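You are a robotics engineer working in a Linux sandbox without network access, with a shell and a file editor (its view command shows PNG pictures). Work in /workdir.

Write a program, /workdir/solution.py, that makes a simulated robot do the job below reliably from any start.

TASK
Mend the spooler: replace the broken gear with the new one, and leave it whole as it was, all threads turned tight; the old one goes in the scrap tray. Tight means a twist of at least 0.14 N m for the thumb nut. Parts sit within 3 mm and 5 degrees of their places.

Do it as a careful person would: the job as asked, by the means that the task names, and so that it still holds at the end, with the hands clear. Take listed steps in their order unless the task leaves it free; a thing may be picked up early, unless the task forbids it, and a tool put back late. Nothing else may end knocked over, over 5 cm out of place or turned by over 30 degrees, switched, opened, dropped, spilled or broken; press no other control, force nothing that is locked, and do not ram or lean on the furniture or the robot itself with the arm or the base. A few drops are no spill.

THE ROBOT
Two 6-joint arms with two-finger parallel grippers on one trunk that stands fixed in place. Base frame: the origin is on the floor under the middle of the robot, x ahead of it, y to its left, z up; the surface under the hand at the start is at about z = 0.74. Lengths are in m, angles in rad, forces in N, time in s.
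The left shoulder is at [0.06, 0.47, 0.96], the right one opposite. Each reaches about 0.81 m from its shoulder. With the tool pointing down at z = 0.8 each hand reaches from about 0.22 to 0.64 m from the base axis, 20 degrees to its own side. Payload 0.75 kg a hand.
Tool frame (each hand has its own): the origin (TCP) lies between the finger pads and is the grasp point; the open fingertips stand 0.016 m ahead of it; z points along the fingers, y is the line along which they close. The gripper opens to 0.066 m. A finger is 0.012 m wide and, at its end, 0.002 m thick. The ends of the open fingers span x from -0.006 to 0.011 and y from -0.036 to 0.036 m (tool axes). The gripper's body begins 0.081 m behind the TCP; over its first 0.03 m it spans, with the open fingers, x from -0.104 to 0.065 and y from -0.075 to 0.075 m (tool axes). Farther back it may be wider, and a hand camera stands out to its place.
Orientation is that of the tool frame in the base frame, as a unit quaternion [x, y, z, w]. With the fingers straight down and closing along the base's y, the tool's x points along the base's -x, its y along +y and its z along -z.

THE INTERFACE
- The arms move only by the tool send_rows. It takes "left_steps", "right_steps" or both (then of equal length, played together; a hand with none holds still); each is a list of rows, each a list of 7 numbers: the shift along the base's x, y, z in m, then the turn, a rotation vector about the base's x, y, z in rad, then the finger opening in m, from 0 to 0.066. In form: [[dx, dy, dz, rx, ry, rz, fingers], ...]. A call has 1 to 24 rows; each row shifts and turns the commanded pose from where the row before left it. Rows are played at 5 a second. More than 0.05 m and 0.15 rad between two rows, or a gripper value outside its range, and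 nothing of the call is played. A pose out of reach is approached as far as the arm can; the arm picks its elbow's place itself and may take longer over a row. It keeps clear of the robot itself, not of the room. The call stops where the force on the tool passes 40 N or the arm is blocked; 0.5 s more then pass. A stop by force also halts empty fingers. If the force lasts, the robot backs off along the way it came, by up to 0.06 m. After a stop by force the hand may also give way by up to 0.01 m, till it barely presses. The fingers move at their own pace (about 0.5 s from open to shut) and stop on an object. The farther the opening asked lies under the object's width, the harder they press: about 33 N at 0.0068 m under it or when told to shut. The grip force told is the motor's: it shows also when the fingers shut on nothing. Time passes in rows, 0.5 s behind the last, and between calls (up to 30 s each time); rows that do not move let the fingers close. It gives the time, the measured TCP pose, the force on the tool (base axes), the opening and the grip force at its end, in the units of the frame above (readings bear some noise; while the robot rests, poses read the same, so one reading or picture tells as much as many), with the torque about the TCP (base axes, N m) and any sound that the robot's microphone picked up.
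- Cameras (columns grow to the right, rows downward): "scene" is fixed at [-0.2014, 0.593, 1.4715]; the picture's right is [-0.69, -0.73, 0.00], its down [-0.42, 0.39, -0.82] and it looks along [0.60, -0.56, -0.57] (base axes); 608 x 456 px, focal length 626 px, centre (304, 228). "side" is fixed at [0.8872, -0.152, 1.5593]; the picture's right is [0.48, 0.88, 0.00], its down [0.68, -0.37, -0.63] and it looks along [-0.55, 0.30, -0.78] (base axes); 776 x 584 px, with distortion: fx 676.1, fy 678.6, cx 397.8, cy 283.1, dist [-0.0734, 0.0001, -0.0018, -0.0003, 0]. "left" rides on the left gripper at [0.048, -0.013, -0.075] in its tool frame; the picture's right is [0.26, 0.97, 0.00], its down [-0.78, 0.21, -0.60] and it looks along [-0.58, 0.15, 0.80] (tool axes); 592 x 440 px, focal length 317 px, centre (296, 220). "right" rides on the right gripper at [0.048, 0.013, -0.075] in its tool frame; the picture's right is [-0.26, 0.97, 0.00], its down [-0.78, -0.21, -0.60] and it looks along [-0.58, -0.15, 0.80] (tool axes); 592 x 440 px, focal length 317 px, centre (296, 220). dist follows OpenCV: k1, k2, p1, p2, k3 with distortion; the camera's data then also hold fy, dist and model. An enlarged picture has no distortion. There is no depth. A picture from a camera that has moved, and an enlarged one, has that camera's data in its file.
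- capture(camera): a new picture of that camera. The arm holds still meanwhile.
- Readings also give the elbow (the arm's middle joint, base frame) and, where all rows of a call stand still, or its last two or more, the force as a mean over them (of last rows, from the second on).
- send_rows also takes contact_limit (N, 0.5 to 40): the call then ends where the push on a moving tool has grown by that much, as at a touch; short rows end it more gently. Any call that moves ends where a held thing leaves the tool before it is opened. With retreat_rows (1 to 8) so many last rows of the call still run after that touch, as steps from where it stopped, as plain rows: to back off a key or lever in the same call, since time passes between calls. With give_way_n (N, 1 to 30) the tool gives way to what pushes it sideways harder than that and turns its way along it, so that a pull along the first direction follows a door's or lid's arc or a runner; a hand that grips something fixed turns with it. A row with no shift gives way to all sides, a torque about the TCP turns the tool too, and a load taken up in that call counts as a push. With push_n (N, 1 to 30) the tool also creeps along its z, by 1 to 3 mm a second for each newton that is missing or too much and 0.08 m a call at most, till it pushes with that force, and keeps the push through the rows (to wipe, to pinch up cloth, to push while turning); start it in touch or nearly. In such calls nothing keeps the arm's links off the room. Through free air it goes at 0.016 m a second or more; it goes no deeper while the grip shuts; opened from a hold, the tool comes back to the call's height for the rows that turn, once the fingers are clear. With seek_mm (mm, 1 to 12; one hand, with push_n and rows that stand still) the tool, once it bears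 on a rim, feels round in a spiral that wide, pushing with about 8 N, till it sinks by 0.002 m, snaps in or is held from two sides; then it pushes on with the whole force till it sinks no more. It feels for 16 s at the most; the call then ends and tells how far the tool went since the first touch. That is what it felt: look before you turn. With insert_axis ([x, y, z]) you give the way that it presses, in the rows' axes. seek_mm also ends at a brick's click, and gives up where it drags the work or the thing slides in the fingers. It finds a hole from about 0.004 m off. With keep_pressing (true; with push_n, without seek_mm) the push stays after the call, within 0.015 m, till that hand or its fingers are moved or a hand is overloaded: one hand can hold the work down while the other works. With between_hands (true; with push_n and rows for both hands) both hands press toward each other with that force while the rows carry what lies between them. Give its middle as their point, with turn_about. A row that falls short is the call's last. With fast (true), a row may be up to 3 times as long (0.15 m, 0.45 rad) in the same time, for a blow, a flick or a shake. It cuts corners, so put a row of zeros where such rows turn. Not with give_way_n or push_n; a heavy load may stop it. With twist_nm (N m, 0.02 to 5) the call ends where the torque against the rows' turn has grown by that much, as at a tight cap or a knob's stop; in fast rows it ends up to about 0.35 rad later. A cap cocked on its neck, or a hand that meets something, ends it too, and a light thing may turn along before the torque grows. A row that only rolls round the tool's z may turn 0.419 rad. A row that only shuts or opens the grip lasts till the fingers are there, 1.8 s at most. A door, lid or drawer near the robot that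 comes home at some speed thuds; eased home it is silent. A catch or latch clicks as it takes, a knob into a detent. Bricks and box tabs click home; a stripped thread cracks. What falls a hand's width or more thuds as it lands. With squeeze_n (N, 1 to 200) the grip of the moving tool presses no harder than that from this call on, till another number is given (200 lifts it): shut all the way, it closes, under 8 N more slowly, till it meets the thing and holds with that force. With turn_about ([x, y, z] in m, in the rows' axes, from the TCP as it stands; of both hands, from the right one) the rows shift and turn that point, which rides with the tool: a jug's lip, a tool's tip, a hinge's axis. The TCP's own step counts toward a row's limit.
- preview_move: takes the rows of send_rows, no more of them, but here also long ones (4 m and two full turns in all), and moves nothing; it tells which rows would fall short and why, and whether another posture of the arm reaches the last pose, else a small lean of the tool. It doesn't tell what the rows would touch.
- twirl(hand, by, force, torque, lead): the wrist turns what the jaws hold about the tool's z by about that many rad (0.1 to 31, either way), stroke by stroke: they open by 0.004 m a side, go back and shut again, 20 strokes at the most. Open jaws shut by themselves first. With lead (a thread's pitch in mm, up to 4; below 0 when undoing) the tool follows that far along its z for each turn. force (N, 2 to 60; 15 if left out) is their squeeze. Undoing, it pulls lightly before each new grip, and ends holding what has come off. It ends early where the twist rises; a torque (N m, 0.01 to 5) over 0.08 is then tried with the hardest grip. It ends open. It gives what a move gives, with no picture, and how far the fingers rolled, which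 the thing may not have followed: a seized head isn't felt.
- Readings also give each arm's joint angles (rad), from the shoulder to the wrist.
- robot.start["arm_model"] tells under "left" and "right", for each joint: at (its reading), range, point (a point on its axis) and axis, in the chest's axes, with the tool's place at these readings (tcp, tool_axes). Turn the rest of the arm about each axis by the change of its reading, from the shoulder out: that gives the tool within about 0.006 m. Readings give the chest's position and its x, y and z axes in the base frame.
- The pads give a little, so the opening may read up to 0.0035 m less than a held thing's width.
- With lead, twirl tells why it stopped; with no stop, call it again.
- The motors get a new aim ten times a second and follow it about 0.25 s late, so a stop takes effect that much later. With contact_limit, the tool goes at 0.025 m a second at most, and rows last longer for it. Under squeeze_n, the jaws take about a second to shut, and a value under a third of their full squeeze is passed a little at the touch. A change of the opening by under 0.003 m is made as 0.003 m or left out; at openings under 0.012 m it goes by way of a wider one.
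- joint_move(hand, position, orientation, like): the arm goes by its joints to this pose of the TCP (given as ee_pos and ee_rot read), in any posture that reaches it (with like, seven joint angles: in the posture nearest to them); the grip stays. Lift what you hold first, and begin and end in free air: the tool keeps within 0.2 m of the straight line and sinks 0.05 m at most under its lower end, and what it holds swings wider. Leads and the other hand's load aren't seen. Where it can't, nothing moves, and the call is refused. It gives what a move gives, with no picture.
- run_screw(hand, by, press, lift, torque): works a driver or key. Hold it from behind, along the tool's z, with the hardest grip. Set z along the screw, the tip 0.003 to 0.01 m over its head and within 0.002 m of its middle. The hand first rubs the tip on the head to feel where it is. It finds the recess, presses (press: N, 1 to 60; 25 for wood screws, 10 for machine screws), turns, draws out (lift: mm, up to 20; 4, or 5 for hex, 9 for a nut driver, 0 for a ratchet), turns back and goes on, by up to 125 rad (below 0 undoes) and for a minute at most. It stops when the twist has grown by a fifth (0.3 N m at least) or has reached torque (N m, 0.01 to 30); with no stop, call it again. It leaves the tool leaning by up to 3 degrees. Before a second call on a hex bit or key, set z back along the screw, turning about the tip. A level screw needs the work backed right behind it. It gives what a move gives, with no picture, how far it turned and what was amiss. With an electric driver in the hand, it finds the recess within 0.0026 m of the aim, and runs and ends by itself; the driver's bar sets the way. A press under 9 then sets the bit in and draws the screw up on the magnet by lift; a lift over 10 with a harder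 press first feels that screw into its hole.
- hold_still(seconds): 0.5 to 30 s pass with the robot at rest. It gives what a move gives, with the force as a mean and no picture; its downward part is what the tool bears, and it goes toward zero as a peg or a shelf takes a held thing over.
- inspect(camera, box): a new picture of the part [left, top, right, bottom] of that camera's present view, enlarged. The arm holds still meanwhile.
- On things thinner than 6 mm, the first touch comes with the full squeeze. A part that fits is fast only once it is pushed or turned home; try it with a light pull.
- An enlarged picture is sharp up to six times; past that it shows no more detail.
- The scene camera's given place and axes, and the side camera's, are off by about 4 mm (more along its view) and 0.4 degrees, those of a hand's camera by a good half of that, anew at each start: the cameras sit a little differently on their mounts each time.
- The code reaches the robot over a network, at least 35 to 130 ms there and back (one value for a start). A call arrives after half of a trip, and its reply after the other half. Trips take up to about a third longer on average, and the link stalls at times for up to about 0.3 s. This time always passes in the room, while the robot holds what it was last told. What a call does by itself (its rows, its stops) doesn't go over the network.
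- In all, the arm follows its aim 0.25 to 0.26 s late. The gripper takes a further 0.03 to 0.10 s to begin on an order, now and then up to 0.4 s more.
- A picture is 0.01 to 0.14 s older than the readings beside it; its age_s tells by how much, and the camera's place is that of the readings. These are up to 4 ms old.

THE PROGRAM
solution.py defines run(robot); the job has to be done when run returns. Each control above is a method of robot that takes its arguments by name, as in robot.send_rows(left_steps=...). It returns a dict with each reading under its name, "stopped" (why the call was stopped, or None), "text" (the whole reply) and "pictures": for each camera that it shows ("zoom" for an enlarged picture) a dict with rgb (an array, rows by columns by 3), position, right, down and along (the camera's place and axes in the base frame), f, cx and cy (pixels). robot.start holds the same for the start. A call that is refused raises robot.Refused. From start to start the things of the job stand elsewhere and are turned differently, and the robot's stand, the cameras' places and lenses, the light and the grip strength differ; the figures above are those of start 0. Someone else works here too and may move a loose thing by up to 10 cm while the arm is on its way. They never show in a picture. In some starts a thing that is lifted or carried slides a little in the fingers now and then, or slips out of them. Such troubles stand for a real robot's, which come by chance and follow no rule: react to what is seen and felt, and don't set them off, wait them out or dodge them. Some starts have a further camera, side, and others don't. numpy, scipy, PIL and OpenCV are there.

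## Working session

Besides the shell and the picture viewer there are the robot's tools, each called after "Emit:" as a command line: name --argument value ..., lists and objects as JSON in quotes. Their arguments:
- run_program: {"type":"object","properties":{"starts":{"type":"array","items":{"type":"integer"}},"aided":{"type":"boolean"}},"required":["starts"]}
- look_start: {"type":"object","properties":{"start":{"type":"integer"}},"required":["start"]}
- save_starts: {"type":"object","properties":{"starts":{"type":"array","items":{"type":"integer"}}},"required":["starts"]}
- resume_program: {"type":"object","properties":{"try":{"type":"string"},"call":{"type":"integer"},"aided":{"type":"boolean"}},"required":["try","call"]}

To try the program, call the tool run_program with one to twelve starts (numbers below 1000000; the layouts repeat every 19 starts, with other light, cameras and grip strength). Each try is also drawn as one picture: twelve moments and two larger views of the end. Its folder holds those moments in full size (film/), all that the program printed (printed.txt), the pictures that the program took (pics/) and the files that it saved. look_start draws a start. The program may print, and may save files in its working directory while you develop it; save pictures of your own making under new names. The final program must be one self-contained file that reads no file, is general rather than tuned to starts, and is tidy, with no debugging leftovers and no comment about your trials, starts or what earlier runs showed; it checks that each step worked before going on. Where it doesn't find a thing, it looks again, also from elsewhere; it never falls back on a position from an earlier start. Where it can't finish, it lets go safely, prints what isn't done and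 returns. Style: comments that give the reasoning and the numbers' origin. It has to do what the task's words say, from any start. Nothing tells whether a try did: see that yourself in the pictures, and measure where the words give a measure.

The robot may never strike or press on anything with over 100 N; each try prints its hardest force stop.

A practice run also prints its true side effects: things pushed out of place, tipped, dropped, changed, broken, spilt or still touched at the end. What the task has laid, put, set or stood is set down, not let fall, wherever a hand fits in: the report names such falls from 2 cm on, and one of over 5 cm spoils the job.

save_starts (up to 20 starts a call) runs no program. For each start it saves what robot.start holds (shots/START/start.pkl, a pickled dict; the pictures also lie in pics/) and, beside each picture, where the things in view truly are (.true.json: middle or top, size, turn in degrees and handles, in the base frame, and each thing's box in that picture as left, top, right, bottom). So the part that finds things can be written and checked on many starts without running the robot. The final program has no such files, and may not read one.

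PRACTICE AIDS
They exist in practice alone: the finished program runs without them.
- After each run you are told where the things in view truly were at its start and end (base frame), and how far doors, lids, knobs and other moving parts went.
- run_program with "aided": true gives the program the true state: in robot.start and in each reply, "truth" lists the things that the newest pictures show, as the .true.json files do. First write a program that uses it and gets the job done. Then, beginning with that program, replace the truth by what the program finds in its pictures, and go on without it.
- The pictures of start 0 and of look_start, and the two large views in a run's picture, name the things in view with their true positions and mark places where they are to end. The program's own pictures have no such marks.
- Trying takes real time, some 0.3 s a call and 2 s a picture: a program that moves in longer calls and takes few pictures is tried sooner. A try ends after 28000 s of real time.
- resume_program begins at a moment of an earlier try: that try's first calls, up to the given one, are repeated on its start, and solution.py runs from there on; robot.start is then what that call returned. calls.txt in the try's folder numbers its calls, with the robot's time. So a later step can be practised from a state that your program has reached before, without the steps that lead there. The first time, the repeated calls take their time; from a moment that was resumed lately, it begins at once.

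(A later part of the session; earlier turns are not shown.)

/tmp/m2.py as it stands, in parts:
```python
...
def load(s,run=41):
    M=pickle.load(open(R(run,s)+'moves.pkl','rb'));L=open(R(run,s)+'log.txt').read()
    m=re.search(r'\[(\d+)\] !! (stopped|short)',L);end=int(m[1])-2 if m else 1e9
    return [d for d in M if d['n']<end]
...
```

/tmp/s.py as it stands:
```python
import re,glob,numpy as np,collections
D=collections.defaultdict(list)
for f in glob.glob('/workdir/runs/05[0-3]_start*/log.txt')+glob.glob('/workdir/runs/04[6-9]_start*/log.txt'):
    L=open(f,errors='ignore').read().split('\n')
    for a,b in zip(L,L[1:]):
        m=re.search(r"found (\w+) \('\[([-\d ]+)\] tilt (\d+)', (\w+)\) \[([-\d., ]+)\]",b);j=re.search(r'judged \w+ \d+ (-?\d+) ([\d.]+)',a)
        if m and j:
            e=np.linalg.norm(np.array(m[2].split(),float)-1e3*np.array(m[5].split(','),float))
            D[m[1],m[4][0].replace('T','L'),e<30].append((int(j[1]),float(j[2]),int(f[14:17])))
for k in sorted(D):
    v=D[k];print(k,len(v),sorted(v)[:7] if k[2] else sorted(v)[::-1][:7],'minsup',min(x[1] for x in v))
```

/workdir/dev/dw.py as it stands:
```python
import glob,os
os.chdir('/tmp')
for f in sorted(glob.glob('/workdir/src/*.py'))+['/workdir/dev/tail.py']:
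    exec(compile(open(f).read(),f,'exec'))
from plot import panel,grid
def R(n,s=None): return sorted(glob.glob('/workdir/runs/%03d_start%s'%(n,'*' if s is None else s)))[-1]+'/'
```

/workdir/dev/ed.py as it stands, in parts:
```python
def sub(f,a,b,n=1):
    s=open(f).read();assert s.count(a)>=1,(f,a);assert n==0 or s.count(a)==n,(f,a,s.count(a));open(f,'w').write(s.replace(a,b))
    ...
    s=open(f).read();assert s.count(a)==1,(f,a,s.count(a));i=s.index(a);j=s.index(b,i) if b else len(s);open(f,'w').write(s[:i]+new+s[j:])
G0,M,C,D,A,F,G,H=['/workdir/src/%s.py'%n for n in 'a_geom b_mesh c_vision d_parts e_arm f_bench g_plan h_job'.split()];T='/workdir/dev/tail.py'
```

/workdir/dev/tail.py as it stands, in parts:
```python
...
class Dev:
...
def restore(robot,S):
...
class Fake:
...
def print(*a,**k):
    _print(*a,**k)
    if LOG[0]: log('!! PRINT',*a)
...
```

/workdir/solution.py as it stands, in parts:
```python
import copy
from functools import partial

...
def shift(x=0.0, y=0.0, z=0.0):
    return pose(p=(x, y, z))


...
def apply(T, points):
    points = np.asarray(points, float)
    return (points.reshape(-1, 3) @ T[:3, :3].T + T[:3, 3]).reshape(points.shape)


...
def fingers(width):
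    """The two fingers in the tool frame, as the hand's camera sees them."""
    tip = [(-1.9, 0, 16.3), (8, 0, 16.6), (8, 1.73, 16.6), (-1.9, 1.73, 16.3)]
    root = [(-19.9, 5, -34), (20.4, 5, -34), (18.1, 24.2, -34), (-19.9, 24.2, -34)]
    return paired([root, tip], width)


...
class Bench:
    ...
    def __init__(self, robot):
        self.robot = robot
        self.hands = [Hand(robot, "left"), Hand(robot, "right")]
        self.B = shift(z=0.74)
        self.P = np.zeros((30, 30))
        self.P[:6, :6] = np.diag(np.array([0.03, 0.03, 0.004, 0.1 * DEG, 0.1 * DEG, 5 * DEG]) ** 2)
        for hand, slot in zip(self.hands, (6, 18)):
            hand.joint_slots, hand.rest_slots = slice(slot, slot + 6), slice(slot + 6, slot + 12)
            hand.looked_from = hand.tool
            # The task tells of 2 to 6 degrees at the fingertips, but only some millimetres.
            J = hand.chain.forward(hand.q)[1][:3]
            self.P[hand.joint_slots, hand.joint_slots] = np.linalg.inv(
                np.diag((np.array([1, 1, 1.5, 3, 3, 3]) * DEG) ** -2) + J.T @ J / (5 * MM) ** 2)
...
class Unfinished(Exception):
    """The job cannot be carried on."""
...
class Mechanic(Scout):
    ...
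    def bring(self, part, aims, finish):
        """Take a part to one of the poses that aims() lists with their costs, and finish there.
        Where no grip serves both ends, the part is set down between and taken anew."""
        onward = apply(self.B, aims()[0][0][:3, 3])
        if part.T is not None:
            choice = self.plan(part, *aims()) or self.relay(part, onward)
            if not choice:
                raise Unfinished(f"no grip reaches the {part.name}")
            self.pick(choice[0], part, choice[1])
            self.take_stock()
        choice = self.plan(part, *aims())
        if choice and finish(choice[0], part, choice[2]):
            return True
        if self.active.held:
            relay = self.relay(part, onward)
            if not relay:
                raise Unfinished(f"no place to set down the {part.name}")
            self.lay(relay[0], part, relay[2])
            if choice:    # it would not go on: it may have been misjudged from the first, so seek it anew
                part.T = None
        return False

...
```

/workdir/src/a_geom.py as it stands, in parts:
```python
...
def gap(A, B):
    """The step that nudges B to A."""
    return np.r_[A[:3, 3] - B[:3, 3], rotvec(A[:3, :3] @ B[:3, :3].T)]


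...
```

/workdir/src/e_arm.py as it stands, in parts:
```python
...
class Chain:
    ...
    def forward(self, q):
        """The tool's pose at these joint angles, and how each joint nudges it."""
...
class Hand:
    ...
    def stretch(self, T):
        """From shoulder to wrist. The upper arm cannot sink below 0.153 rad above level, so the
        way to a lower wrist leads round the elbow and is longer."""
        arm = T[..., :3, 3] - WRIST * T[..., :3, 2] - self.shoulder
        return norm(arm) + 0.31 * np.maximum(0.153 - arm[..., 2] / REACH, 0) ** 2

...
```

```bash
cd /workdir && cat > /tmp/m.py <<'EOF'
from dw import *
for s,a,b in ((40,355,376),(44,334,350)):
    M=pickle.load(open(R(54,s)+'moves.pkl','rb'))
    S=pickle.load(open(R(54,s)+'mark3.pkl','rb'));bb=restore(Dev(Fake([])),S);h=bb.hands[1]
    for m in M:
        if a<=m['n']<=b:
            f=lambda q:h.chain.forward(q+h.zero)[0][:3,3]*1e3
            print(m['n'],m['side'][0],'from',f(m['q0']),'want',f(m['path'][-1]),'got',f(m['q1']),'bias',m['bias'][:3]*1e3,'lead',(m['a1']-m['q1'])[:3]*1e3)
    print()
EOF
dev/py /tmp/m.py
```

```text
355 r from [418.6 -24.1 804.5] want [418.3 -23.9 801.5] got [420.3 -22.4 804.8] bias [ -1.7 -44.3  13.7] lead [  1.6 -60.3  33.9]
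356 r from [420.3 -22.4 804.8] want [418.3 -23.9 803.3] got [416.  -25.8 801.6] bias [  0.2 -45.3  30.4] lead [  1.1 -47.1   5.5]
357 r from [416.  -25.8 801.6] want [418.3 -23.9 798.6] got [416.7 -25.1 800.9] bias [ -0.3 -39.2  15.5] lead [ -3.2 -13.7  -4.2]
358 r from [416.7 -25.1 800.9] want [418.3 -23.9 797.9] got [417.9 -24.  799.4] bias [ -1.8 -33.4   8.1] lead [ -4.1 -17.3   4.2]
359 r from [417.9 -24.  799.4] want [418.3 -23.9 796.4] got [417.6 -25.2 794.7] bias [ -2.  -32.4   8.7] lead [ -3.6 -15.1   1.6]
360 r from [417.6 -25.2 794.7] want [418.3 -23.9 791.7] got [417.6 -24.8 790. ] bias [ -1.8 -24.9   2.6] lead [  0.3 -12.2  -5.9]
361 r from [417.6 -24.8 790. ] want [418.3 -23.9 787.7] got [417.8 -24.2 786.3] bias [ -1.7 -25.5   0.9] lead [  0.  -14.7  -2.6]
362 r from [417.8 -24.2 786.3] want [418.3 -23.9 788. ] got [419.7 -21.7 789.7] bias [ -1.7 -27.1   1.6] lead [ -0.7 -43.9   8.5]
363 r from [419.7 -21.7 789.7] want [418.3 -23.8 788. ] got [419.8 -21.6 789.9] bias [ -1.7 -34.1   1.6] lead [ -4.2 -50.   16.8]
364 r from [419.8 -21.6 789.9] want [418.3 -23.8 788. ] got [418.7 -22.8 789.1] bias [ -2.8 -40.2  13.3] lead [ -5.4 -55.3  24.3]
365 r from [418.7 -22.8 789.1] want [418.3 -23.9 788. ] got [417.8 -25.1 788.1] bias [ -4.  -40.7  16.3] lead [ -5.  -51.2  14.7]
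366 r from [417.8 -25.1 788.1] want [418.3 -23.9 788. ] got [418.8 -23.5 791.1] bias [ -3.5 -40.7  13. ] lead [ -1.6 -22.3  10.2]
367 r from [418.8 -23.5 791.1] want [418.3 -23.9 788. ] got [418.7 -23.3 791.1] bias [ -3.5 -38.5  14.1] lead [ -1.3 -18.3   7.6]
368 r from [418.7 -23.3 791.1] want [418.3 -23.9 788. ] got [417.8 -24.2 786.8] bias [ -3.4 -28.1  11.1] lead [ -1.6 -16.1   5.7]
369 r from [417.8 -24.2 786.8] want [418.3 -23.9 788. ] got [419.3 -23.4 790.4] bias [ -3.4 -29.1  10.9] lead [ -4.7 -44.5  17.2]
374 r from [423.9 -18.3 798.7] want [423.9 -18.3 828.7] got [425.4 -17.5 822.8] bias [ -3. -21.  -3.] lead [ -1.7 -57.2  14.9]
376 r from [422.7 -20.5 822.8] want [422.7 -20.5 979.7] got [422.5 -20.5 976.3] bias [  0. -16.  -8.] lead [ -0.5  -5.5 -17.7]

334 r from [369.7  67.3 804.5] want [369.5  67.8 801.5] got [370.3  69.  801.9] bias [ -0.5 -25.4  -2. ] lead [  1.1 -44.1  13.5]
335 r from [370.3  69.  801.9] want [369.5  67.8 798.9] got [369.8  68.4 798.8] bias [ -0.5 -27.8   3.2] lead [  1.4 -43.6  10.8]
336 r from [369.8  68.4 798.8] want [369.5  67.8 795.8] got [368.8  66.8 792.3] bias [ -0.5 -28.7   4.5] lead [  1.5 -12.7  -6. ]
337 r from [368.8  66.8 792.3] want [369.5  67.8 789.3] got [369.2  67.6 788. ] bias [ -0.5 -22.5  -3.3] lead [  1.1 -12.4  -4.5]
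338 r from [369.2  67.6 788. ] want [369.5  67.8 787.1] got [368.9  66.8 783.2] bias [ -0.5 -24.4  -1.4] lead [ -2.1 -41.2  -3.8]
339 r from [368.9  66.8 783.2] want [369.5  67.8 787.4] got [369.1  66.6 785.4] bias [ -0.3 -25.8  -5.1] lead [  2.5 -38.8 -18.6]
340 r from [369.1  66.6 785.4] want [369.5  67.8 787.4] got [370.4  68.3 790.3] bias [  0.1 -25.3 -15.1] lead [  2.7 -33.1 -23.2]
341 r from [370.4  68.3 790.3] want [369.5  67.8 787.4] got [371.6  70.3 791.4] bias [  0.4 -22.2 -19.7] lead [  1.9  -6.6 -13.9]
342 r from [371.6  70.3 791.4] want [369.5  67.8 787.4] got [370.6  68.3 787.6] bias [  0.1 -21.4 -19.7] lead [  1.6 -11.1  -6.5]
343 r from [370.6  68.3 787.6] want [369.5  67.9 787.4] got [370.3  68.9 788.8] bias [  0.1 -23.2 -15.6] lead [  2.7 -42.    3.6]
344 r from [370.3  68.9 788.8] want [369.5  67.9 787.4] got [369.9  68.1 786.7] bias [  0.4 -25.6  -8.5] lead [  2.2 -40.8  -3.4]
349 r from [372.3  71.4 795.4] want [372.3  71.4 825.4] got [371.3  70.3 819.8] bias [  0.4 -21.   -8.4] lead [  1.4 -41.6 -18.2]
```

```bash
cd /workdir && cat > /tmp/m.py <<'EOF'
from dw import *
import re
rows=[]
for s in range(40,52):
    M=pickle.load(open(R(54,s)+'moves.pkl','rb'))
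    S=pickle.load(open(R(54,s)+'mark3.pkl','rb'));bb=restore(Dev(Fake([])),S)
    step=-1
    for l in open(R(54,s)+'log.txt',errors='ignore'):
        m=re.match(r'\[(\d+)\] === STEP (\d)',l)
        if m: step=int(m[2])
        m=re.match(r'\[(\d+)\] grip w (\S+)',l)
        if m and step not in (2,7):
            n=int(m[1]);a=[x for x in M if x['n']<n][-1];b=[x for x in M if x['n']>=n][0];h=bb.hands[a['side']=='right']
            f=lambda q:h.chain.forward(q+h.zero)[0]
            d=gap(f(b['q0']),f(a['q1']))*U
            rows.append((abs(d[2]),s,step,n,m[2],d[:3],(b['q0']-a['q1'])[:5]*1e3,a['bias'][:3]*1e3,(a['a1']-a['q1'])[:3]*1e3,h.stretch(f(a['q1']))))
print(len(rows),np.percentile([r[0] for r in rows],[50,80,90,95]))
for r in sorted(rows,key=lambda r:-r[0])[:14]: print(*r[1:-1],'%.3f'%r[-1])
EOF
dev/py /tmp/m.py
```

```text
105 [0.3 1.  1.5 2.3]
44 3 347 0.0 [2.5 3.3 8.6] [ -0.5  -1.5 -24.7  -0.9  12.8] [  0.4 -25.6  -8.5] [  2.2 -40.8  -3.4] 0.590
40 3 372 0.0 [4.6 5.1 8.4] [ -0.6   4.2 -36.9  -0.   16.9] [ -3.4 -29.1  10.9] [ -4.7 -44.5  17.2] 0.562
44 3 381 32.9 [1.1 0.8 3.3] [ -1.9   0.4 -11.9   2.7  10.9] [ -1.2 -17.1 -15. ] [ -5.1  -5.4 -16.3] 0.578
40 4 446 41.2 [-0.5 -3.4  2.6] [  3.1   5.9 -20.1   2.6   9.5] [ -2.8 -36.4  18.5] [ -3.8 -26.9  23.7] 0.590
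40 0 92 28.5 [1.4 1.  2.4] [-0.6  0.4 -9.  -0.2  3.9] [ -2.5 -32.3  10.7] [ -4.5 -50.   20.9] 0.546
47 0 90 28.7 [-0.2 -0.2 -2.3] [  0.3  -2.4  12.6  -0.8 -13.7] [  0.6 -30.2  -5.5] [  1.8 -11.4  -6.3] 0.565
46 6 438 32.8 [-0.4 -2.7  2.1] [ 2.8  0.3 -7.4 -1.5 -0.8] [  2.7 -26.   -6.8] [  4.9  -8.  -20.3] 0.578
45 4 384 41.8 [-0.8  0.8 -2.1] [ 0.4 -1.3 10.1 -0.3 -8.5] [ -2.8 -17.5 -17.9] [ -4.1 -33.4 -17.5] 0.573
51 4 386 41.9 [-0.7  0.9 -1.9] [-0.3  3.1  0.2  0.1  2.5] [ -2.7 -16.8 -13.9] [ -3.6  -1.1 -21.2] 0.566
49 8 835 21.1 [-0.1  0.4  1.8] [-1.8 -0.4 -5.5  2.3 10.7] [ -5.9 -21.6  -3.2] [-6.4 -7.1  2.1] 0.536
47 1 132 20.8 [ 0.3 -0.   1.5] [-0.3 -0.2 -5.  -1.3  6.2] [ -0.8 -17.5 -14.3] [  1.9  -6.8 -14.5] 0.577
41 8 863 20.8 [0.1 0.1 1.4] [-1.9  0.7 -7.5  6.7 12.5] [ -0.6 -19.4   0.1] [-4.1 -5.7  3.1] 0.500
44 0 107 28.3 [0.8 0.8 1.4] [-0.3  0.  -4.8 -4.9  7.9] [ -2.5 -18.3  -0.6] [-4.2 -6.5 -5.6] 0.540
47 4 390 41.9 [-0.1 -1.1 -1.4] [-1.7  0.6  3.7  1.  -2.1] [ -4.1 -14.9 -27.1] [ -6.1  -0.8 -35.5] 0.571
```

```bash
cd /workdir && cat src/*.py > /tmp/final.py && awk 'length>110' /tmp/final.py | wc -l; awk 'length>120 {print FILENAME": "FNR": "length}' src/*.py; python3 -m pyflakes /tmp/final.py; python3 -m pycodestyle --max-line-length=120 /tmp/final.py 2>&1 | head; for n in wrap swing lean_of yaw_of Rotation partial copy paired both_ways; do echo -n "$n $(grep -c "\b$n\b" /tmp/final.py); "; done; cat > /tmp/unused.py <<'EOF'
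import ast,re,collections
src=open('/tmp/final.py').read();t=ast.parse(src)
names=set()
for n in ast.walk(t):
    if isinstance(n,(ast.FunctionDef,ast.ClassDef)): names.add(n.name)
    if isinstance(n,ast.Attribute) and isinstance(n.ctx,ast.Store): names.add(n.attr)
    if isinstance(n,ast.Name) and isinstance(n.ctx,ast.Store): names.add(n.id)
    if isinstance(n,ast.arg): names.add(n.arg)
loads=collections.Counter()
for n in ast.walk(t):
    if isinstance(n,ast.Attribute) and isinstance(n.ctx,ast.Load): loads[n.attr]+=1
    if isinstance(n,ast.Name) and isinstance(n.ctx,ast.Load): loads[n.id]+=1
print('\nunused:',sorted(n for n in names if not loads[n]))
for f in ast.walk(t):
    if isinstance(f,ast.FunctionDef):
        used={n.id for n in ast.walk(f) if isinstance(n,ast.Name) and isinstance(n.ctx,ast.Load)}
        for a in f.args.args:
            if a.arg not in used and a.arg not in('self','_'): print('arg',f.name,a.arg)
        for n in ast.walk(f):
            if isinstance(n,ast.Name) and isinstance(n.ctx,ast.Store) and n.id not in used and n.id!='_': print('var',f.name,n.id)
EOF
python3 /tmp/unused.py; grep -n "#" /tmp/final.py | grep -i "start\|tri\(al\|es\)\|run\b\|earlier\|layout" 
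```

```text
31
python3.13: No module named pycodestyle
wrap 2; swing 3; lean_of 3; yaw_of 2; Rotation 4; partial 5; copy 3; paired 3; both_ways 8; 
unused: ['_', '__add__']
1922:        if not self.insert(hand, nut, target, 4.8 * MM):    # it rests 5 to 6 mm high on the thread's start
python3.13: No module named pyflakes
```

```bash
cd /workdir && cat > /tmp/e2.py <<'EOF'
from ed import *
sub(G0,'''import copy
from functools''','''"""Mend the hand spooler: take it apart down to the broken gear, put that in the scrap tray, and
build it up again round the new one.

The bores leave about 0.3 mm of play, while the arms' readings are off by millimetres and degrees.
So the work is steered by the hand cameras: the known shapes of the things are fitted to the edges
in each picture, which gives the spooler's pose, the arm's own errors and how a held part lies in
the fingers. Grips, parking places and ways are chosen from these poses as the work goes on.
Every step is judged by what is then seen and felt, and is repeated from there if it has failed.

From the bottom up: poses, shapes, picture fitting, Hand (one arm), Bench (what is known),
Planner (grips and ways), Scout (searching) and Mechanic (the steps of the job).
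"""

import copy
from functools''',1)
sub(H,'''        onward = apply(self.B, aims()[0][0][:3, 3])
''','''        targets = aims()[0]
        if not len(targets):
            raise Unfinished(f"no place is free for the {part.name}")
        onward = apply(self.B, targets[0][:3, 3])
''',1)
sub(F,'''        self.B = shift(z=0.74)
''','''        self.views, self.guesses = [], {}    # of the last look
        self.B = shift(z=0.74)               # the table's height is told; the rest is yet to be found
''',1)
import re
for f in (G0,M,C,D,A,F,G,H):
    p=f if f.startswith('/') else '/workdir/'+f
    s=open(p).read().strip('\n')+'\n'
    if f!=G0: s='\n\n'+s
    open(p,'w').write(s)
EOF
cat dev/ed.py; dev/py /tmp/e2.py; cat > dev/final.sh <<'EOF'
#!/bin/bash
cd /workdir; cat src/*.py > solution.py; python3 -c "import ast;ast.parse(open('solution.py').read())"; wc -l solution.py
EOF
chmod +x dev/final.sh; dev/final.sh; grep -n -B3 -A2 "^# ------" solution.py | head -90
```

```text
def sub(f,a,b,n=1):
    s=open(f).read();assert s.count(a)>=1,(f,a);assert n==0 or s.count(a)==n,(f,a,s.count(a));open(f,'w').write(s.replace(a,b))
def between(f,a,b,new):
    s=open(f).read();assert s.count(a)==1,(f,a,s.count(a));i=s.index(a);j=s.index(b,i) if b else len(s);open(f,'w').write(s[:i]+new+s[j:])
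G0,M,C,D,A,F,G,H=['/workdir/src/%s.py'%n for n in 'a_geom b_mesh c_vision d_parts e_arm f_bench g_plan h_job'.split()];T='/workdir/dev/tail.py'
2018 solution.py
23-UP = np.array([0.0, 0.0, 1.0])
24-
25-
26:# ---------------------------------------------------------------- poses (4 x 4 matrices)
27-
28-def rot(vector):
--
96-    return rot(unit(axis) * np.arctan2(norm(axis), a @ b))
97-
98-
99:# ---------------------------------------------------------------- shapes of the things
100-
101-# Typical RGB of each surface where it faces up. Only the direction of the contrast between two
--
212-                 ((outline, z), (outline, z + 0.02), (middle, z + 0.02))], "white")
213-
214-
215:# ---------------------------------------------------------------- fitting a shape to a picture
216-
217-# Brightness and two opponent colours; colour counts more, since shadows change brightness alone.
--
470-    return max(found, key=lambda f: f[1])[0]
471-
472-
473:# ---------------------------------------------------------------- finding a thing by its colours
474-
475-def chroma(rgb):
--
608-        return max(((score + self.sharpness(mesh, T, reach), T) for score, T in proposals), key=lambda f: f[0])
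609-
610-
611:# ---------------------------------------------------------------- the spooler and the other things
612-# All sizes are in mm and were measured in close pictures. The bench frame has its origin on the
613-# table under the nut, z up and y toward the crank. A part's origin is the middle of its bore,
--
725-    return capped(list(rings), "black") + capped(list(rings[:, ::-1] * (1, -1, 1)), "black")
726-
727-
728:# ---------------------------------------------------------------- the arms
729-
730-DOWN = spin(y=np.pi)        # fingers straight down, closing along y
--
1021-    return shift(*point) @ spin(z=heading) @ spin(y=-lean) @ DOWN
1022-
1023-
1024:# ---------------------------------------------------------------- what is known of the bench
1025-
1026-# How far a thing may be from its noted pose: along and about x, y, z (mm, degrees).
--
1270-        return guesses[focus].seen
1271-
1272-
1273:# ---------------------------------------------------------------- choosing grips, places and ways
1274-
1275-def bulk(width):
--
1481-        return T
1482-
1483-
1484:# ---------------------------------------------------------------- finding things
1485-
1486-class Unfinished(Exception):
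--
1643-            raise Unfinished("not found: the " + ", the ".join(thing.name for thing in missing()))
1644-
1645-
1646:# ---------------------------------------------------------------- the job
1647-
1648-class Mechanic(Scout):
```

Emit:
run_program --starts '[52,53,54,55,56,57,58,59,60,61,62,63]' --aided false

```text
start 52: the program ran to its end; ended at 963 s after 917 calls; force stops 0; side effects: none; picture: runs/055_start52/film.png
truly, at the start (base frame, m): crank gear middle [0.47, 0.122, 0.773], turned -90.0 degrees; spindle gear middle [0.47, 0.026, 0.773], turned -90.0 degrees; new gear middle [0.351, 0.066, 0.746], turned 50.0 degrees; gear cover middle [0.47, 0.082, 0.773], turned -90.0 degrees; thumb nut middle [0.47, 0.064, 0.782], turned -90.0 degrees; spooler crank middle [0.47, 0.145, 0.805], turned -90.0 degrees; winding cone middle [0.47, 0.026, 0.826], turned -90.0 degrees; broken gear middle [0.47, 0.064, 0.762], turned -82.0 degrees; scrap tray top [0.362, 0.265, 0.744], turned -83.0 degrees; scrap tray middle [0.362, 0.265, 0.755], turned -83.0 degrees; leaflet middle [0.657, 0.011, 0.873], turned -91.0 degrees
truly, at the end (base frame, m): crank gear middle [0.47, 0.122, 0.773], turned -94.0 degrees; spindle gear middle [0.47, 0.026, 0.773], turned -91.0 degrees; new gear middle [0.47, 0.064, 0.762], turned 17.0 degrees; gear cover middle [0.47, 0.082, 0.773], turned -90.0 degrees; thumb nut middle [0.47, 0.064, 0.782], turned -76.0 degrees; spooler crank middle [0.47, 0.145, 0.805], turned -90.0 degrees; winding cone middle [0.47, 0.026, 0.826], turned -90.0 degrees; broken gear middle [0.363, 0.264, 0.75], turned -15.0 degrees; scrap tray top [0.362, 0.265, 0.744], turned -83.0 degrees; scrap tray middle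 [0.362, 0.265, 0.755], turned -83.0 degrees
The spooler is mended.

start 53: the program ran to its end; ended at 945 s after 874 calls; force stops 0; side effects: none; picture: runs/055_start53/film.png
truly, at the start (base frame, m): crank gear middle [0.47, 0.172, 0.773], turned -90.0 degrees; spindle gear middle [0.47, 0.076, 0.773], turned -90.0 degrees; new gear middle [0.304, -0.025, 0.746], turned -24.0 degrees; gear cover middle [0.47, 0.132, 0.773], turned -90.0 degrees; thumb nut middle [0.47, 0.114, 0.782], turned -90.0 degrees; spooler crank middle [0.47, 0.195, 0.805], turned -90.0 degrees; winding cone middle [0.47, 0.076, 0.826], turned -90.0 degrees; broken gear middle [0.47, 0.114, 0.762], turned -82.0 degrees; scrap tray top [0.417, 0.425, 0.744], turned -102.0 degrees; scrap tray middle [0.417, 0.425, 0.755], turned -102.0 degrees; leaflet middle [0.671, 0.249, 0.873], turned -93.0 degrees
truly, at the end (base frame, m): crank gear middle [0.47, 0.172, 0.773], turned -90.0 degrees; spindle gear middle [0.47, 0.076, 0.773], turned -90.0 degrees; new gear middle [0.47, 0.114, 0.762], turned -65.0 degrees; gear cover middle [0.47, 0.132, 0.773], turned -90.0 degrees; thumb nut middle [0.47, 0.114, 0.782], turned -14.0 degrees; spooler crank middle [0.47, 0.195, 0.805], turned -90.0 degrees; winding cone middle [0.47, 0.076, 0.826], turned -90.0 degrees; broken gear middle [0.418, 0.424, 0.75], turned 56.0 degrees; scrap tray top [0.417, 0.425, 0.744], turned -102.0 degrees; scrap tray middle [0.417, 0.425, 0.755], turned -102.0 degrees
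The spooler is mended.

start 54: the program ran to its end; ended at 1110 s after 941 calls; force stops 0; side effects: none; picture: runs/055_start54/film.png
truly, at the start (base frame, m): crank gear middle [0.37, 0.072, 0.773], turned -90.0 degrees; spindle gear middle [0.37, -0.024, 0.773], turned -90.0 degrees; new gear middle [0.393, 0.178, 0.746], turned 102.0 degrees; gear cover middle [0.37, 0.032, 0.773], turned -90.0 degrees; thumb nut middle [0.37, 0.014, 0.782], turned -90.0 degrees; spooler crank middle [0.37, 0.095, 0.805], turned -90.0 degrees; winding cone middle [0.37, -0.024, 0.826], turned -90.0 degrees; broken gear middle [0.37, 0.014, 0.762], turned -82.0 degrees; scrap tray top [0.232, 0.193, 0.744], turned -109.0 degrees; scrap tray middle [0.232, 0.193, 0.755], turned -109.0 degrees; leaflet middle [0.603, 0.028, 0.873], turned -87.0 degrees
truly, at the end (base frame, m): crank gear middle [0.37, 0.072, 0.773], turned -90.0 degrees; spindle gear middle [0.37, -0.024, 0.773], turned -90.0 degrees; new gear middle [0.37, 0.014, 0.762], turned 115.0 degrees; gear cover middle [0.37, 0.032, 0.773], turned -90.0 degrees; thumb nut middle [0.37, 0.014, 0.782], turned -38.0 degrees; spooler crank middle [0.37, 0.095, 0.805], turned -91.0 degrees; winding cone middle [0.37, -0.024, 0.826], turned -124.0 degrees; broken gear middle [0.234, 0.191, 0.75], turned -160.0 degrees; scrap tray top [0.232, 0.193, 0.744], turned -109.0 degrees; scrap tray middle [0.232, 0.193, 0.755], turned -109.0 degrees
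Trying again: the right arm stopped: stopped in row 9 (right hand): the held thing left the tool; the commanded pose is now the measured one
Trying again: the cone is not where it was
The spooler is mended.

start 55: the program ran to its end; ended at 942 s after 844 calls; force stops 0; side effects: none; picture: runs/055_start55/film.png
truly, at the start (base frame, m): crank gear middle [0.37, 0.172, 0.773], turned -90.0 degrees; spindle gear middle [0.37, 0.076, 0.773], turned -90.0 degrees; new gear middle [0.305, 0.01, 0.746], turned -148.0 degrees; gear cover middle [0.37, 0.132, 0.773], turned -90.0 degrees; thumb nut middle [0.37, 0.114, 0.782], turned -90.0 degrees; spooler crank middle [0.37, 0.195, 0.805], turned -90.0 degrees; winding cone middle [0.37, 0.076, 0.826], turned -90.0 degrees; broken gear middle [0.37, 0.114, 0.762], turned -82.0 degrees; scrap tray top [0.304, 0.416, 0.744], turned -93.0 degrees; leaflet middle [0.56, 0.179, 0.873], turned -102.0 degrees; scrap tray middle [0.304, 0.416, 0.755], turned -93.0 degrees
truly, at the end (base frame, m): crank gear middle [0.37, 0.172, 0.773], turned -90.0 degrees; spindle gear middle [0.37, 0.076, 0.773], turned -90.0 degrees; new gear middle [0.37, 0.114, 0.762], turned -131.0 degrees; gear cover middle [0.37, 0.132, 0.773], turned -90.0 degrees; thumb nut middle [0.37, 0.114, 0.782], turned -55.0 degrees; spooler crank middle [0.37, 0.195, 0.805], turned -91.0 degrees; winding cone middle [0.37, 0.076, 0.826], turned -90.0 degrees; broken gear middle [0.305, 0.417, 0.75], turned 5.0 degrees; scrap tray top [0.305, 0.416, 0.744], turned -93.0 degrees; scrap tray middle [0.305, 0.416, 0.755], turned -93.0 degrees
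Trying again: the crank is not where it was
The spooler is mended.

start 56: the program ran to its end; ended at 985 s after 883 calls; force stops 0; side effects: none; picture: runs/055_start56/film.png
truly, at the start (base frame, m): crank gear middle [0.47, 0.122, 0.773], turned -90.0 degrees; spindle gear middle [0.47, 0.026, 0.773], turned -90.0 degrees; new gear middle [0.524, -0.13, 0.746], turned -133.0 degrees; gear cover middle [0.47, 0.082, 0.773], turned -90.0 degrees; thumb nut middle [0.47, 0.064, 0.782], turned -90.0 degrees; spooler crank middle [0.47, 0.145, 0.805], turned -90.0 degrees; winding cone middle [0.47, 0.026, 0.826], turned -90.0 degrees; broken gear middle [0.47, 0.064, 0.762], turned -82.0 degrees; scrap tray top [0.505, 0.278, 0.744], turned -110.0 degrees; scrap tray middle [0.505, 0.278, 0.755], turned -110.0 degrees
truly, at the end (base frame, m): crank gear middle [0.47, 0.122, 0.773], turned -90.0 degrees; spindle gear middle [0.47, 0.026, 0.773], turned -90.0 degrees; new gear middle [0.47, 0.064, 0.762], turned -147.0 degrees; gear cover middle [0.47, 0.083, 0.773], turned -90.0 degrees; thumb nut middle [0.47, 0.064, 0.782], turned -46.0 degrees; spooler crank middle [0.47, 0.145, 0.805], turned -90.0 degrees; winding cone middle [0.47, 0.026, 0.826], turned -90.0 degrees; broken gear middle [0.508, 0.276, 0.75], turned -12.0 degrees; scrap tray top [0.506, 0.278, 0.744], turned -110.0 degrees; scrap tray middle [0.506, 0.278, 0.755], turned -110.0 degrees
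Trying again: the fingers did not come to rest at the thumb nut
The spooler is mended.

start 57: the program ran to its end; ended at 1114 s after 969 calls; force stops 0; side effects: none; picture: runs/055_start57/film.png
truly, at the start (base frame, m): crank gear middle [0.42, 0.122, 0.773], turned -90.0 degrees; spindle gear middle [0.42, 0.026, 0.773], turned -90.0 degrees; new gear middle [0.271, 0.041, 0.746], turned -126.0 degrees; gear cover middle [0.42, 0.082, 0.773], turned -90.0 degrees; thumb nut middle [0.42, 0.064, 0.782], turned -90.0 degrees; spooler crank middle [0.42, 0.145, 0.805], turned -90.0 degrees; winding cone middle [0.42, 0.026, 0.826], turned -90.0 degrees; broken gear middle [0.42, 0.064, 0.762], turned -82.0 degrees; scrap tray top [0.524, 0.312, 0.744], turned -99.0 degrees; leaflet middle [0.599, -0.033, 0.873], turned -81.0 degrees; scrap tray middle [0.524, 0.312, 0.755], turned -99.0 degrees
truly, at the end (base frame, m): crank gear middle [0.42, 0.122, 0.773], turned -90.0 degrees; spindle gear middle [0.42, 0.026, 0.773], turned -91.0 degrees; new gear middle [0.42, 0.064, 0.762], turned -147.0 degrees; gear cover middle [0.42, 0.082, 0.773], turned -90.0 degrees; thumb nut middle [0.42, 0.064, 0.782], turned -105.0 degrees; spooler crank middle [0.42, 0.145, 0.805], turned -91.0 degrees; winding cone middle [0.42, 0.026, 0.826], turned -90.0 degrees; broken gear middle [0.526, 0.311, 0.75], turned -137.0 degrees; scrap tray top [0.524, 0.312, 0.744], turned -99.0 degrees; scrap tray middle [0.524, 0.312, 0.755], turned -99.0 degrees
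The spooler is mended.

start 58: the program ran to its end; ended at 1048 s after 969 calls; force stops 0; side effects: none; picture: runs/055_start58/film.png
truly, at the start (base frame, m): crank gear middle [0.47, 0.122, 0.773], turned -90.0 degrees; spindle gear middle [0.47, 0.026, 0.773], turned -90.0 degrees; new gear middle [0.314, -0.072, 0.746], turned -19.0 degrees; gear cover middle [0.47, 0.082, 0.773], turned -90.0 degrees; thumb nut middle [0.47, 0.064, 0.782], turned -90.0 degrees; spooler crank middle [0.47, 0.145, 0.805], turned -90.0 degrees; winding cone middle [0.47, 0.026, 0.826], turned -90.0 degrees; broken gear middle [0.47, 0.064, 0.762], turned -82.0 degrees; scrap tray top [0.338, 0.305, 0.744], turned -51.0 degrees; scrap tray middle [0.338, 0.305, 0.755], turned -51.0 degrees; leaflet middle [0.64, 0.083, 0.873], turned -84.0 degrees
truly, at the end (base frame, m): crank gear middle [0.47, 0.122, 0.773], turned -83.0 degrees; spindle gear middle [0.47, 0.026, 0.773], turned -91.0 degrees; new gear middle [0.47, 0.064, 0.762], turned -49.0 degrees; gear cover middle [0.47, 0.082, 0.773], turned -90.0 degrees; thumb nut middle [0.47, 0.064, 0.782], turned -168.0 degrees; spooler crank middle [0.47, 0.145, 0.805], turned -90.0 degrees; winding cone middle [0.47, 0.026, 0.826], turned -90.0 degrees; broken gear middle [0.34, 0.304, 0.75], turned 18.0 degrees; scrap tray top [0.338, 0.305, 0.744], turned -51.0 degrees; scrap tray middle [0.338, 0.305, 0.755], turned -51.0 degrees
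Trying again: the fingers did not come to rest at the thumb nut
Trying again: the left arm stopped: stopped in row 4 (left hand): the held thing left the tool; the commanded pose is now the measured one
The spooler is mended.

start 59: the program ran to its end; ended at 1088 s after 983 calls; force stops 0; side effects: none; picture: runs/055_start59/film.png
truly, at the start (base frame, m): crank gear middle [0.42, 0.022, 0.773], turned -90.0 degrees; spindle gear middle [0.42, -0.074, 0.773], turned -90.0 degrees; new gear middle [0.339, 0.035, 0.746], turned 98.0 degrees; gear cover middle [0.42, -0.018, 0.773], turned -90.0 degrees; thumb nut middle [0.42, -0.036, 0.782], turned -90.0 degrees; spooler crank middle [0.42, 0.045, 0.805], turned -90.0 degrees; winding cone middle [0.42, -0.074, 0.826], turned -90.0 degrees; broken gear middle [0.42, -0.036, 0.762], turned -82.0 degrees; scrap tray top [0.282, 0.221, 0.744], turned -103.0 degrees; scrap tray middle [0.282, 0.221, 0.755], turned -103.0 degrees; leaflet middle [0.633, 0.076, 0.873], turned -86.0 degrees
truly, at the end (base frame, m): crank gear middle [0.42, 0.022, 0.773], turned -90.0 degrees; spindle gear middle [0.42, -0.074, 0.773], turned -91.0 degrees; new gear middle [0.42, -0.036, 0.762], turned 164.0 degrees; gear cover middle [0.42, -0.018, 0.773], turned -90.0 degrees; thumb nut middle [0.42, -0.036, 0.782], turned -69.0 degrees; spooler crank middle [0.42, 0.045, 0.805], turned -90.0 degrees; winding cone middle [0.42, -0.074, 0.826], turned -89.0 degrees; broken gear middle [0.284, 0.219, 0.75], turned -65.0 degrees; scrap tray top [0.282, 0.221, 0.744], turned -103.0 degrees; scrap tray middle [0.282, 0.221, 0.755], turned -103.0 degrees
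Trying again: the crank is not where it was
Trying again: the right arm stopped: stopped in row 3 (right hand): the held thing left the tool; the commanded pose is now the measured one
The spooler is mended.

start 60: the program ran to its end; ended at 1046 s after 980 calls; force stops 0; side effects: none; picture: runs/055_start60/film.png
truly, at the start (base frame, m): crank gear middle [0.52, -0.028, 0.773], turned -90.0 degrees; spindle gear middle [0.52, -0.124, 0.773], turned -90.0 degrees; new gear middle [0.393, -0.105, 0.746], turned 82.0 degrees; gear cover middle [0.52, -0.068, 0.773], turned -90.0 degrees; thumb nut middle [0.52, -0.086, 0.782], turned -90.0 degrees; spooler crank middle [0.52, -0.005, 0.805], turned -90.0 degrees; winding cone middle [0.52, -0.124, 0.826], turned -90.0 degrees; broken gear middle [0.52, -0.086, 0.762], turned -82.0 degrees; scrap tray top [0.398, 0.185, 0.744], turned -80.0 degrees; scrap tray middle [0.398, 0.185, 0.755], turned -80.0 degrees
truly, at the end (base frame, m): crank gear middle [0.52, -0.028, 0.773], turned -90.0 degrees; spindle gear middle [0.52, -0.124, 0.773], turned -89.0 degrees; new gear middle [0.52, -0.086, 0.762], turned 82.0 degrees; gear cover middle [0.52, -0.068, 0.773], turned -90.0 degrees; thumb nut middle [0.52, -0.086, 0.782], turned -84.0 degrees; spooler crank middle [0.52, -0.005, 0.805], turned -90.0 degrees; winding cone middle [0.52, -0.124, 0.826], turned -90.0 degrees; broken gear middle [0.399, 0.184, 0.75], turned -42.0 degrees; scrap tray top [0.398, 0.185, 0.744], turned -80.0 degrees; scrap tray middle [0.398, 0.185, 0.755], turned -80.0 degrees
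Trying again: the fingers did not come to rest at the broken gear
The spooler is mended.

start 61: the program ran to its end; ended at 1020 s after 932 calls; force stops 0; side effects: none; picture: runs/055_start61/film.png
truly, at the start (base frame, m): crank gear middle [0.42, 0.022, 0.773], turned -90.0 degrees; spindle gear middle [0.42, -0.074, 0.773], turned -90.0 degrees; new gear middle [0.415, -0.209, 0.746], turned -175.0 degrees; gear cover middle [0.42, -0.018, 0.773], turned -90.0 degrees; thumb nut middle [0.42, -0.036, 0.782], turned -90.0 degrees; spooler crank middle [0.42, 0.045, 0.805], turned -90.0 degrees; winding cone middle [0.42, -0.074, 0.826], turned -90.0 degrees; broken gear middle [0.42, -0.036, 0.762], turned -82.0 degrees; scrap tray top [0.462, 0.225, 0.744], turned -114.0 degrees; scrap tray middle [0.462, 0.225, 0.755], turned -114.0 degrees; leaflet middle [0.652, -0.013, 0.873], turned -89.0 degrees
truly, at the end (base frame, m): crank gear middle [0.42, 0.022, 0.773], turned -90.0 degrees; spindle gear middle [0.42, -0.074, 0.773], turned -88.0 degrees; new gear middle [0.42, -0.036, 0.762], turned -148.0 degrees; gear cover middle [0.42, -0.018, 0.773], turned -90.0 degrees; thumb nut middle [0.42, -0.036, 0.782], turned -49.0 degrees; spooler crank middle [0.42, 0.045, 0.805], turned -90.0 degrees; winding cone middle [0.42, -0.074, 0.826], turned -89.0 degrees; broken gear middle [0.464, 0.224, 0.75], turned -76.0 degrees; scrap tray top [0.462, 0.225, 0.744], turned -114.0 degrees; scrap tray middle [0.462, 0.225, 0.755], turned -114.0 degrees
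Trying again: the fingers did not come to rest at the crank
The spooler is mended.

start 62: the program ran to its end; ended at 1002 s after 958 calls; force stops 0; side effects: none; picture: runs/055_start62/film.png
truly, at the start (base frame, m): crank gear middle [0.42, 0.072, 0.773], turned -90.0 degrees; spindle gear middle [0.42, -0.024, 0.773], turned -90.0 degrees; new gear middle [0.347, -0.024, 0.746], turned -100.0 degrees; gear cover middle [0.42, 0.032, 0.773], turned -90.0 degrees; thumb nut middle [0.42, 0.014, 0.782], turned -90.0 degrees; spooler crank middle [0.42, 0.095, 0.805], turned -90.0 degrees; winding cone middle [0.42, -0.024, 0.826], turned -90.0 degrees; broken gear middle [0.42, 0.014, 0.762], turned -82.0 degrees; scrap tray top [0.339, 0.252, 0.744], turned -91.0 degrees; scrap tray middle [0.339, 0.252, 0.755], turned -91.0 degrees; leaflet middle [0.608, 0.134, 0.873], turned -91.0 degrees
truly, at the end (base frame, m): crank gear middle [0.42, 0.072, 0.773], turned -90.0 degrees; spindle gear middle [0.42, -0.024, 0.773], turned -90.0 degrees; new gear middle [0.42, 0.014, 0.762], turned -180.0 degrees; gear cover middle [0.42, 0.032, 0.773], turned -90.0 degrees; thumb nut middle [0.42, 0.014, 0.782], turned -146.0 degrees; spooler crank middle [0.42, 0.095, 0.805], turned -91.0 degrees; winding cone middle [0.42, -0.024, 0.826], turned -90.0 degrees; broken gear middle [0.34, 0.25, 0.75], turned 7.0 degrees; scrap tray top [0.339, 0.252, 0.744], turned -91.0 degrees; scrap tray middle [0.339, 0.252, 0.755], turned -91.0 degrees
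Trying again: the fingers did not come to rest at the thumb nut
Trying again: the fingers did not come to rest at the thumb nut
The spooler is mended.

start 63: the program ran to its end; ended at 1136 s after 913 calls; force stops 0; side effects: none; picture: runs/055_start63/film.png
truly, at the start (base frame, m): crank gear middle [0.37, 0.122, 0.773], turned -90.0 degrees; spindle gear middle [0.37, 0.026, 0.773], turned -90.0 degrees; new gear middle [0.277, -0.091, 0.746], turned 0.0 degrees; gear cover middle [0.37, 0.082, 0.773], turned -90.0 degrees; thumb nut middle [0.37, 0.064, 0.782], turned -90.0 degrees; spooler crank middle [0.37, 0.145, 0.805], turned -90.0 degrees; winding cone middle [0.37, 0.026, 0.826], turned -90.0 degrees; broken gear middle [0.37, 0.064, 0.762], turned -82.0 degrees; scrap tray top [0.331, 0.347, 0.744], turned -97.0 degrees; scrap tray middle [0.331, 0.347, 0.755], turned -97.0 degrees; leaflet middle [0.527, 0.128, 0.873], turned -89.0 degrees
truly, at the end (base frame, m): crank gear middle [0.37, 0.122, 0.773], turned -90.0 degrees; spindle gear middle [0.37, 0.026, 0.773], turned -91.0 degrees; new gear middle [0.37, 0.064, 0.762], turned -16.0 degrees; gear cover middle [0.37, 0.082, 0.773], turned -90.0 degrees; thumb nut middle [0.37, 0.064, 0.782], turned -28.0 degrees; spooler crank middle [0.37, 0.145, 0.805], turned -90.0 degrees; winding cone middle [0.37, 0.026, 0.826], turned -89.0 degrees; broken gear middle [0.332, 0.346, 0.75], turned 1.0 degrees; scrap tray top [0.331, 0.347, 0.744], turned -97.0 degrees; scrap tray middle [0.331, 0.347, 0.755], turned -97.0 degrees
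Trying again: the fingers did not come to rest at the thumb nut
Trying again: the cover is not where it was
Trying again: the fingers did not come to rest at the thumb nut
The spooler is mended.
```

View /workdir/runs/055_start58/film.png

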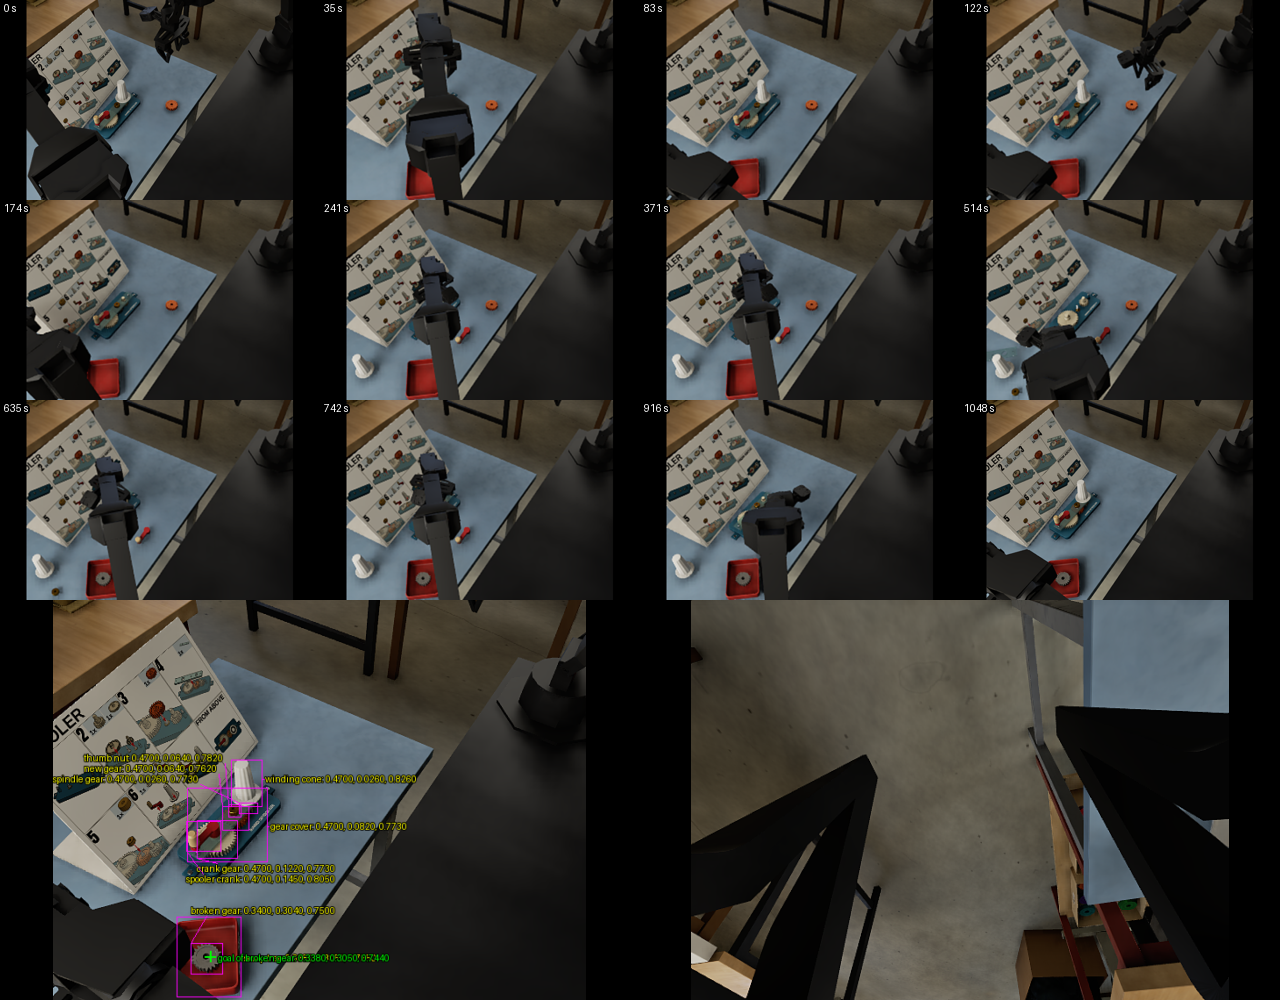

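```bash
cd /workdir && ls runs/055_start58 runs/055_start58/film; ls runs/055_start58/pics | wc -l; ls runs/055_start58/pics | head -8; ls runs/054_start51/pics | head -6; grep -n -i "left the\|stopped" runs/055_start58/calls.txt | head; cat runs/055_start58/printed.txt
```

```text
runs/055_start58:
calls.txt
film
film.png
pics
printed.txt
solution.py

runs/055_start58/film:
00_0s.png
01_35s.png
02_83s.png
03_122s.png
04_174s.png
05_241s.png
06_371s.png
07_514s.png
08_635s.png
09_742s.png
10_916s.png
11_1048s.png
274
000_left.json
000_left.png
000_right.json
000_right.png
000_scene.json
000_scene.png
000_side.json
000_side.png
000_left.json
000_left.png
000_right.json
000_right.png
000_scene.json
000_scene.png
Trying again: the fingers did not come to rest at the thumb nut
Trying again: the left arm stopped: stopped in row 4 (left hand): the held thing left the tool; the commanded pose is now the measured one
The spooler is mended.
```

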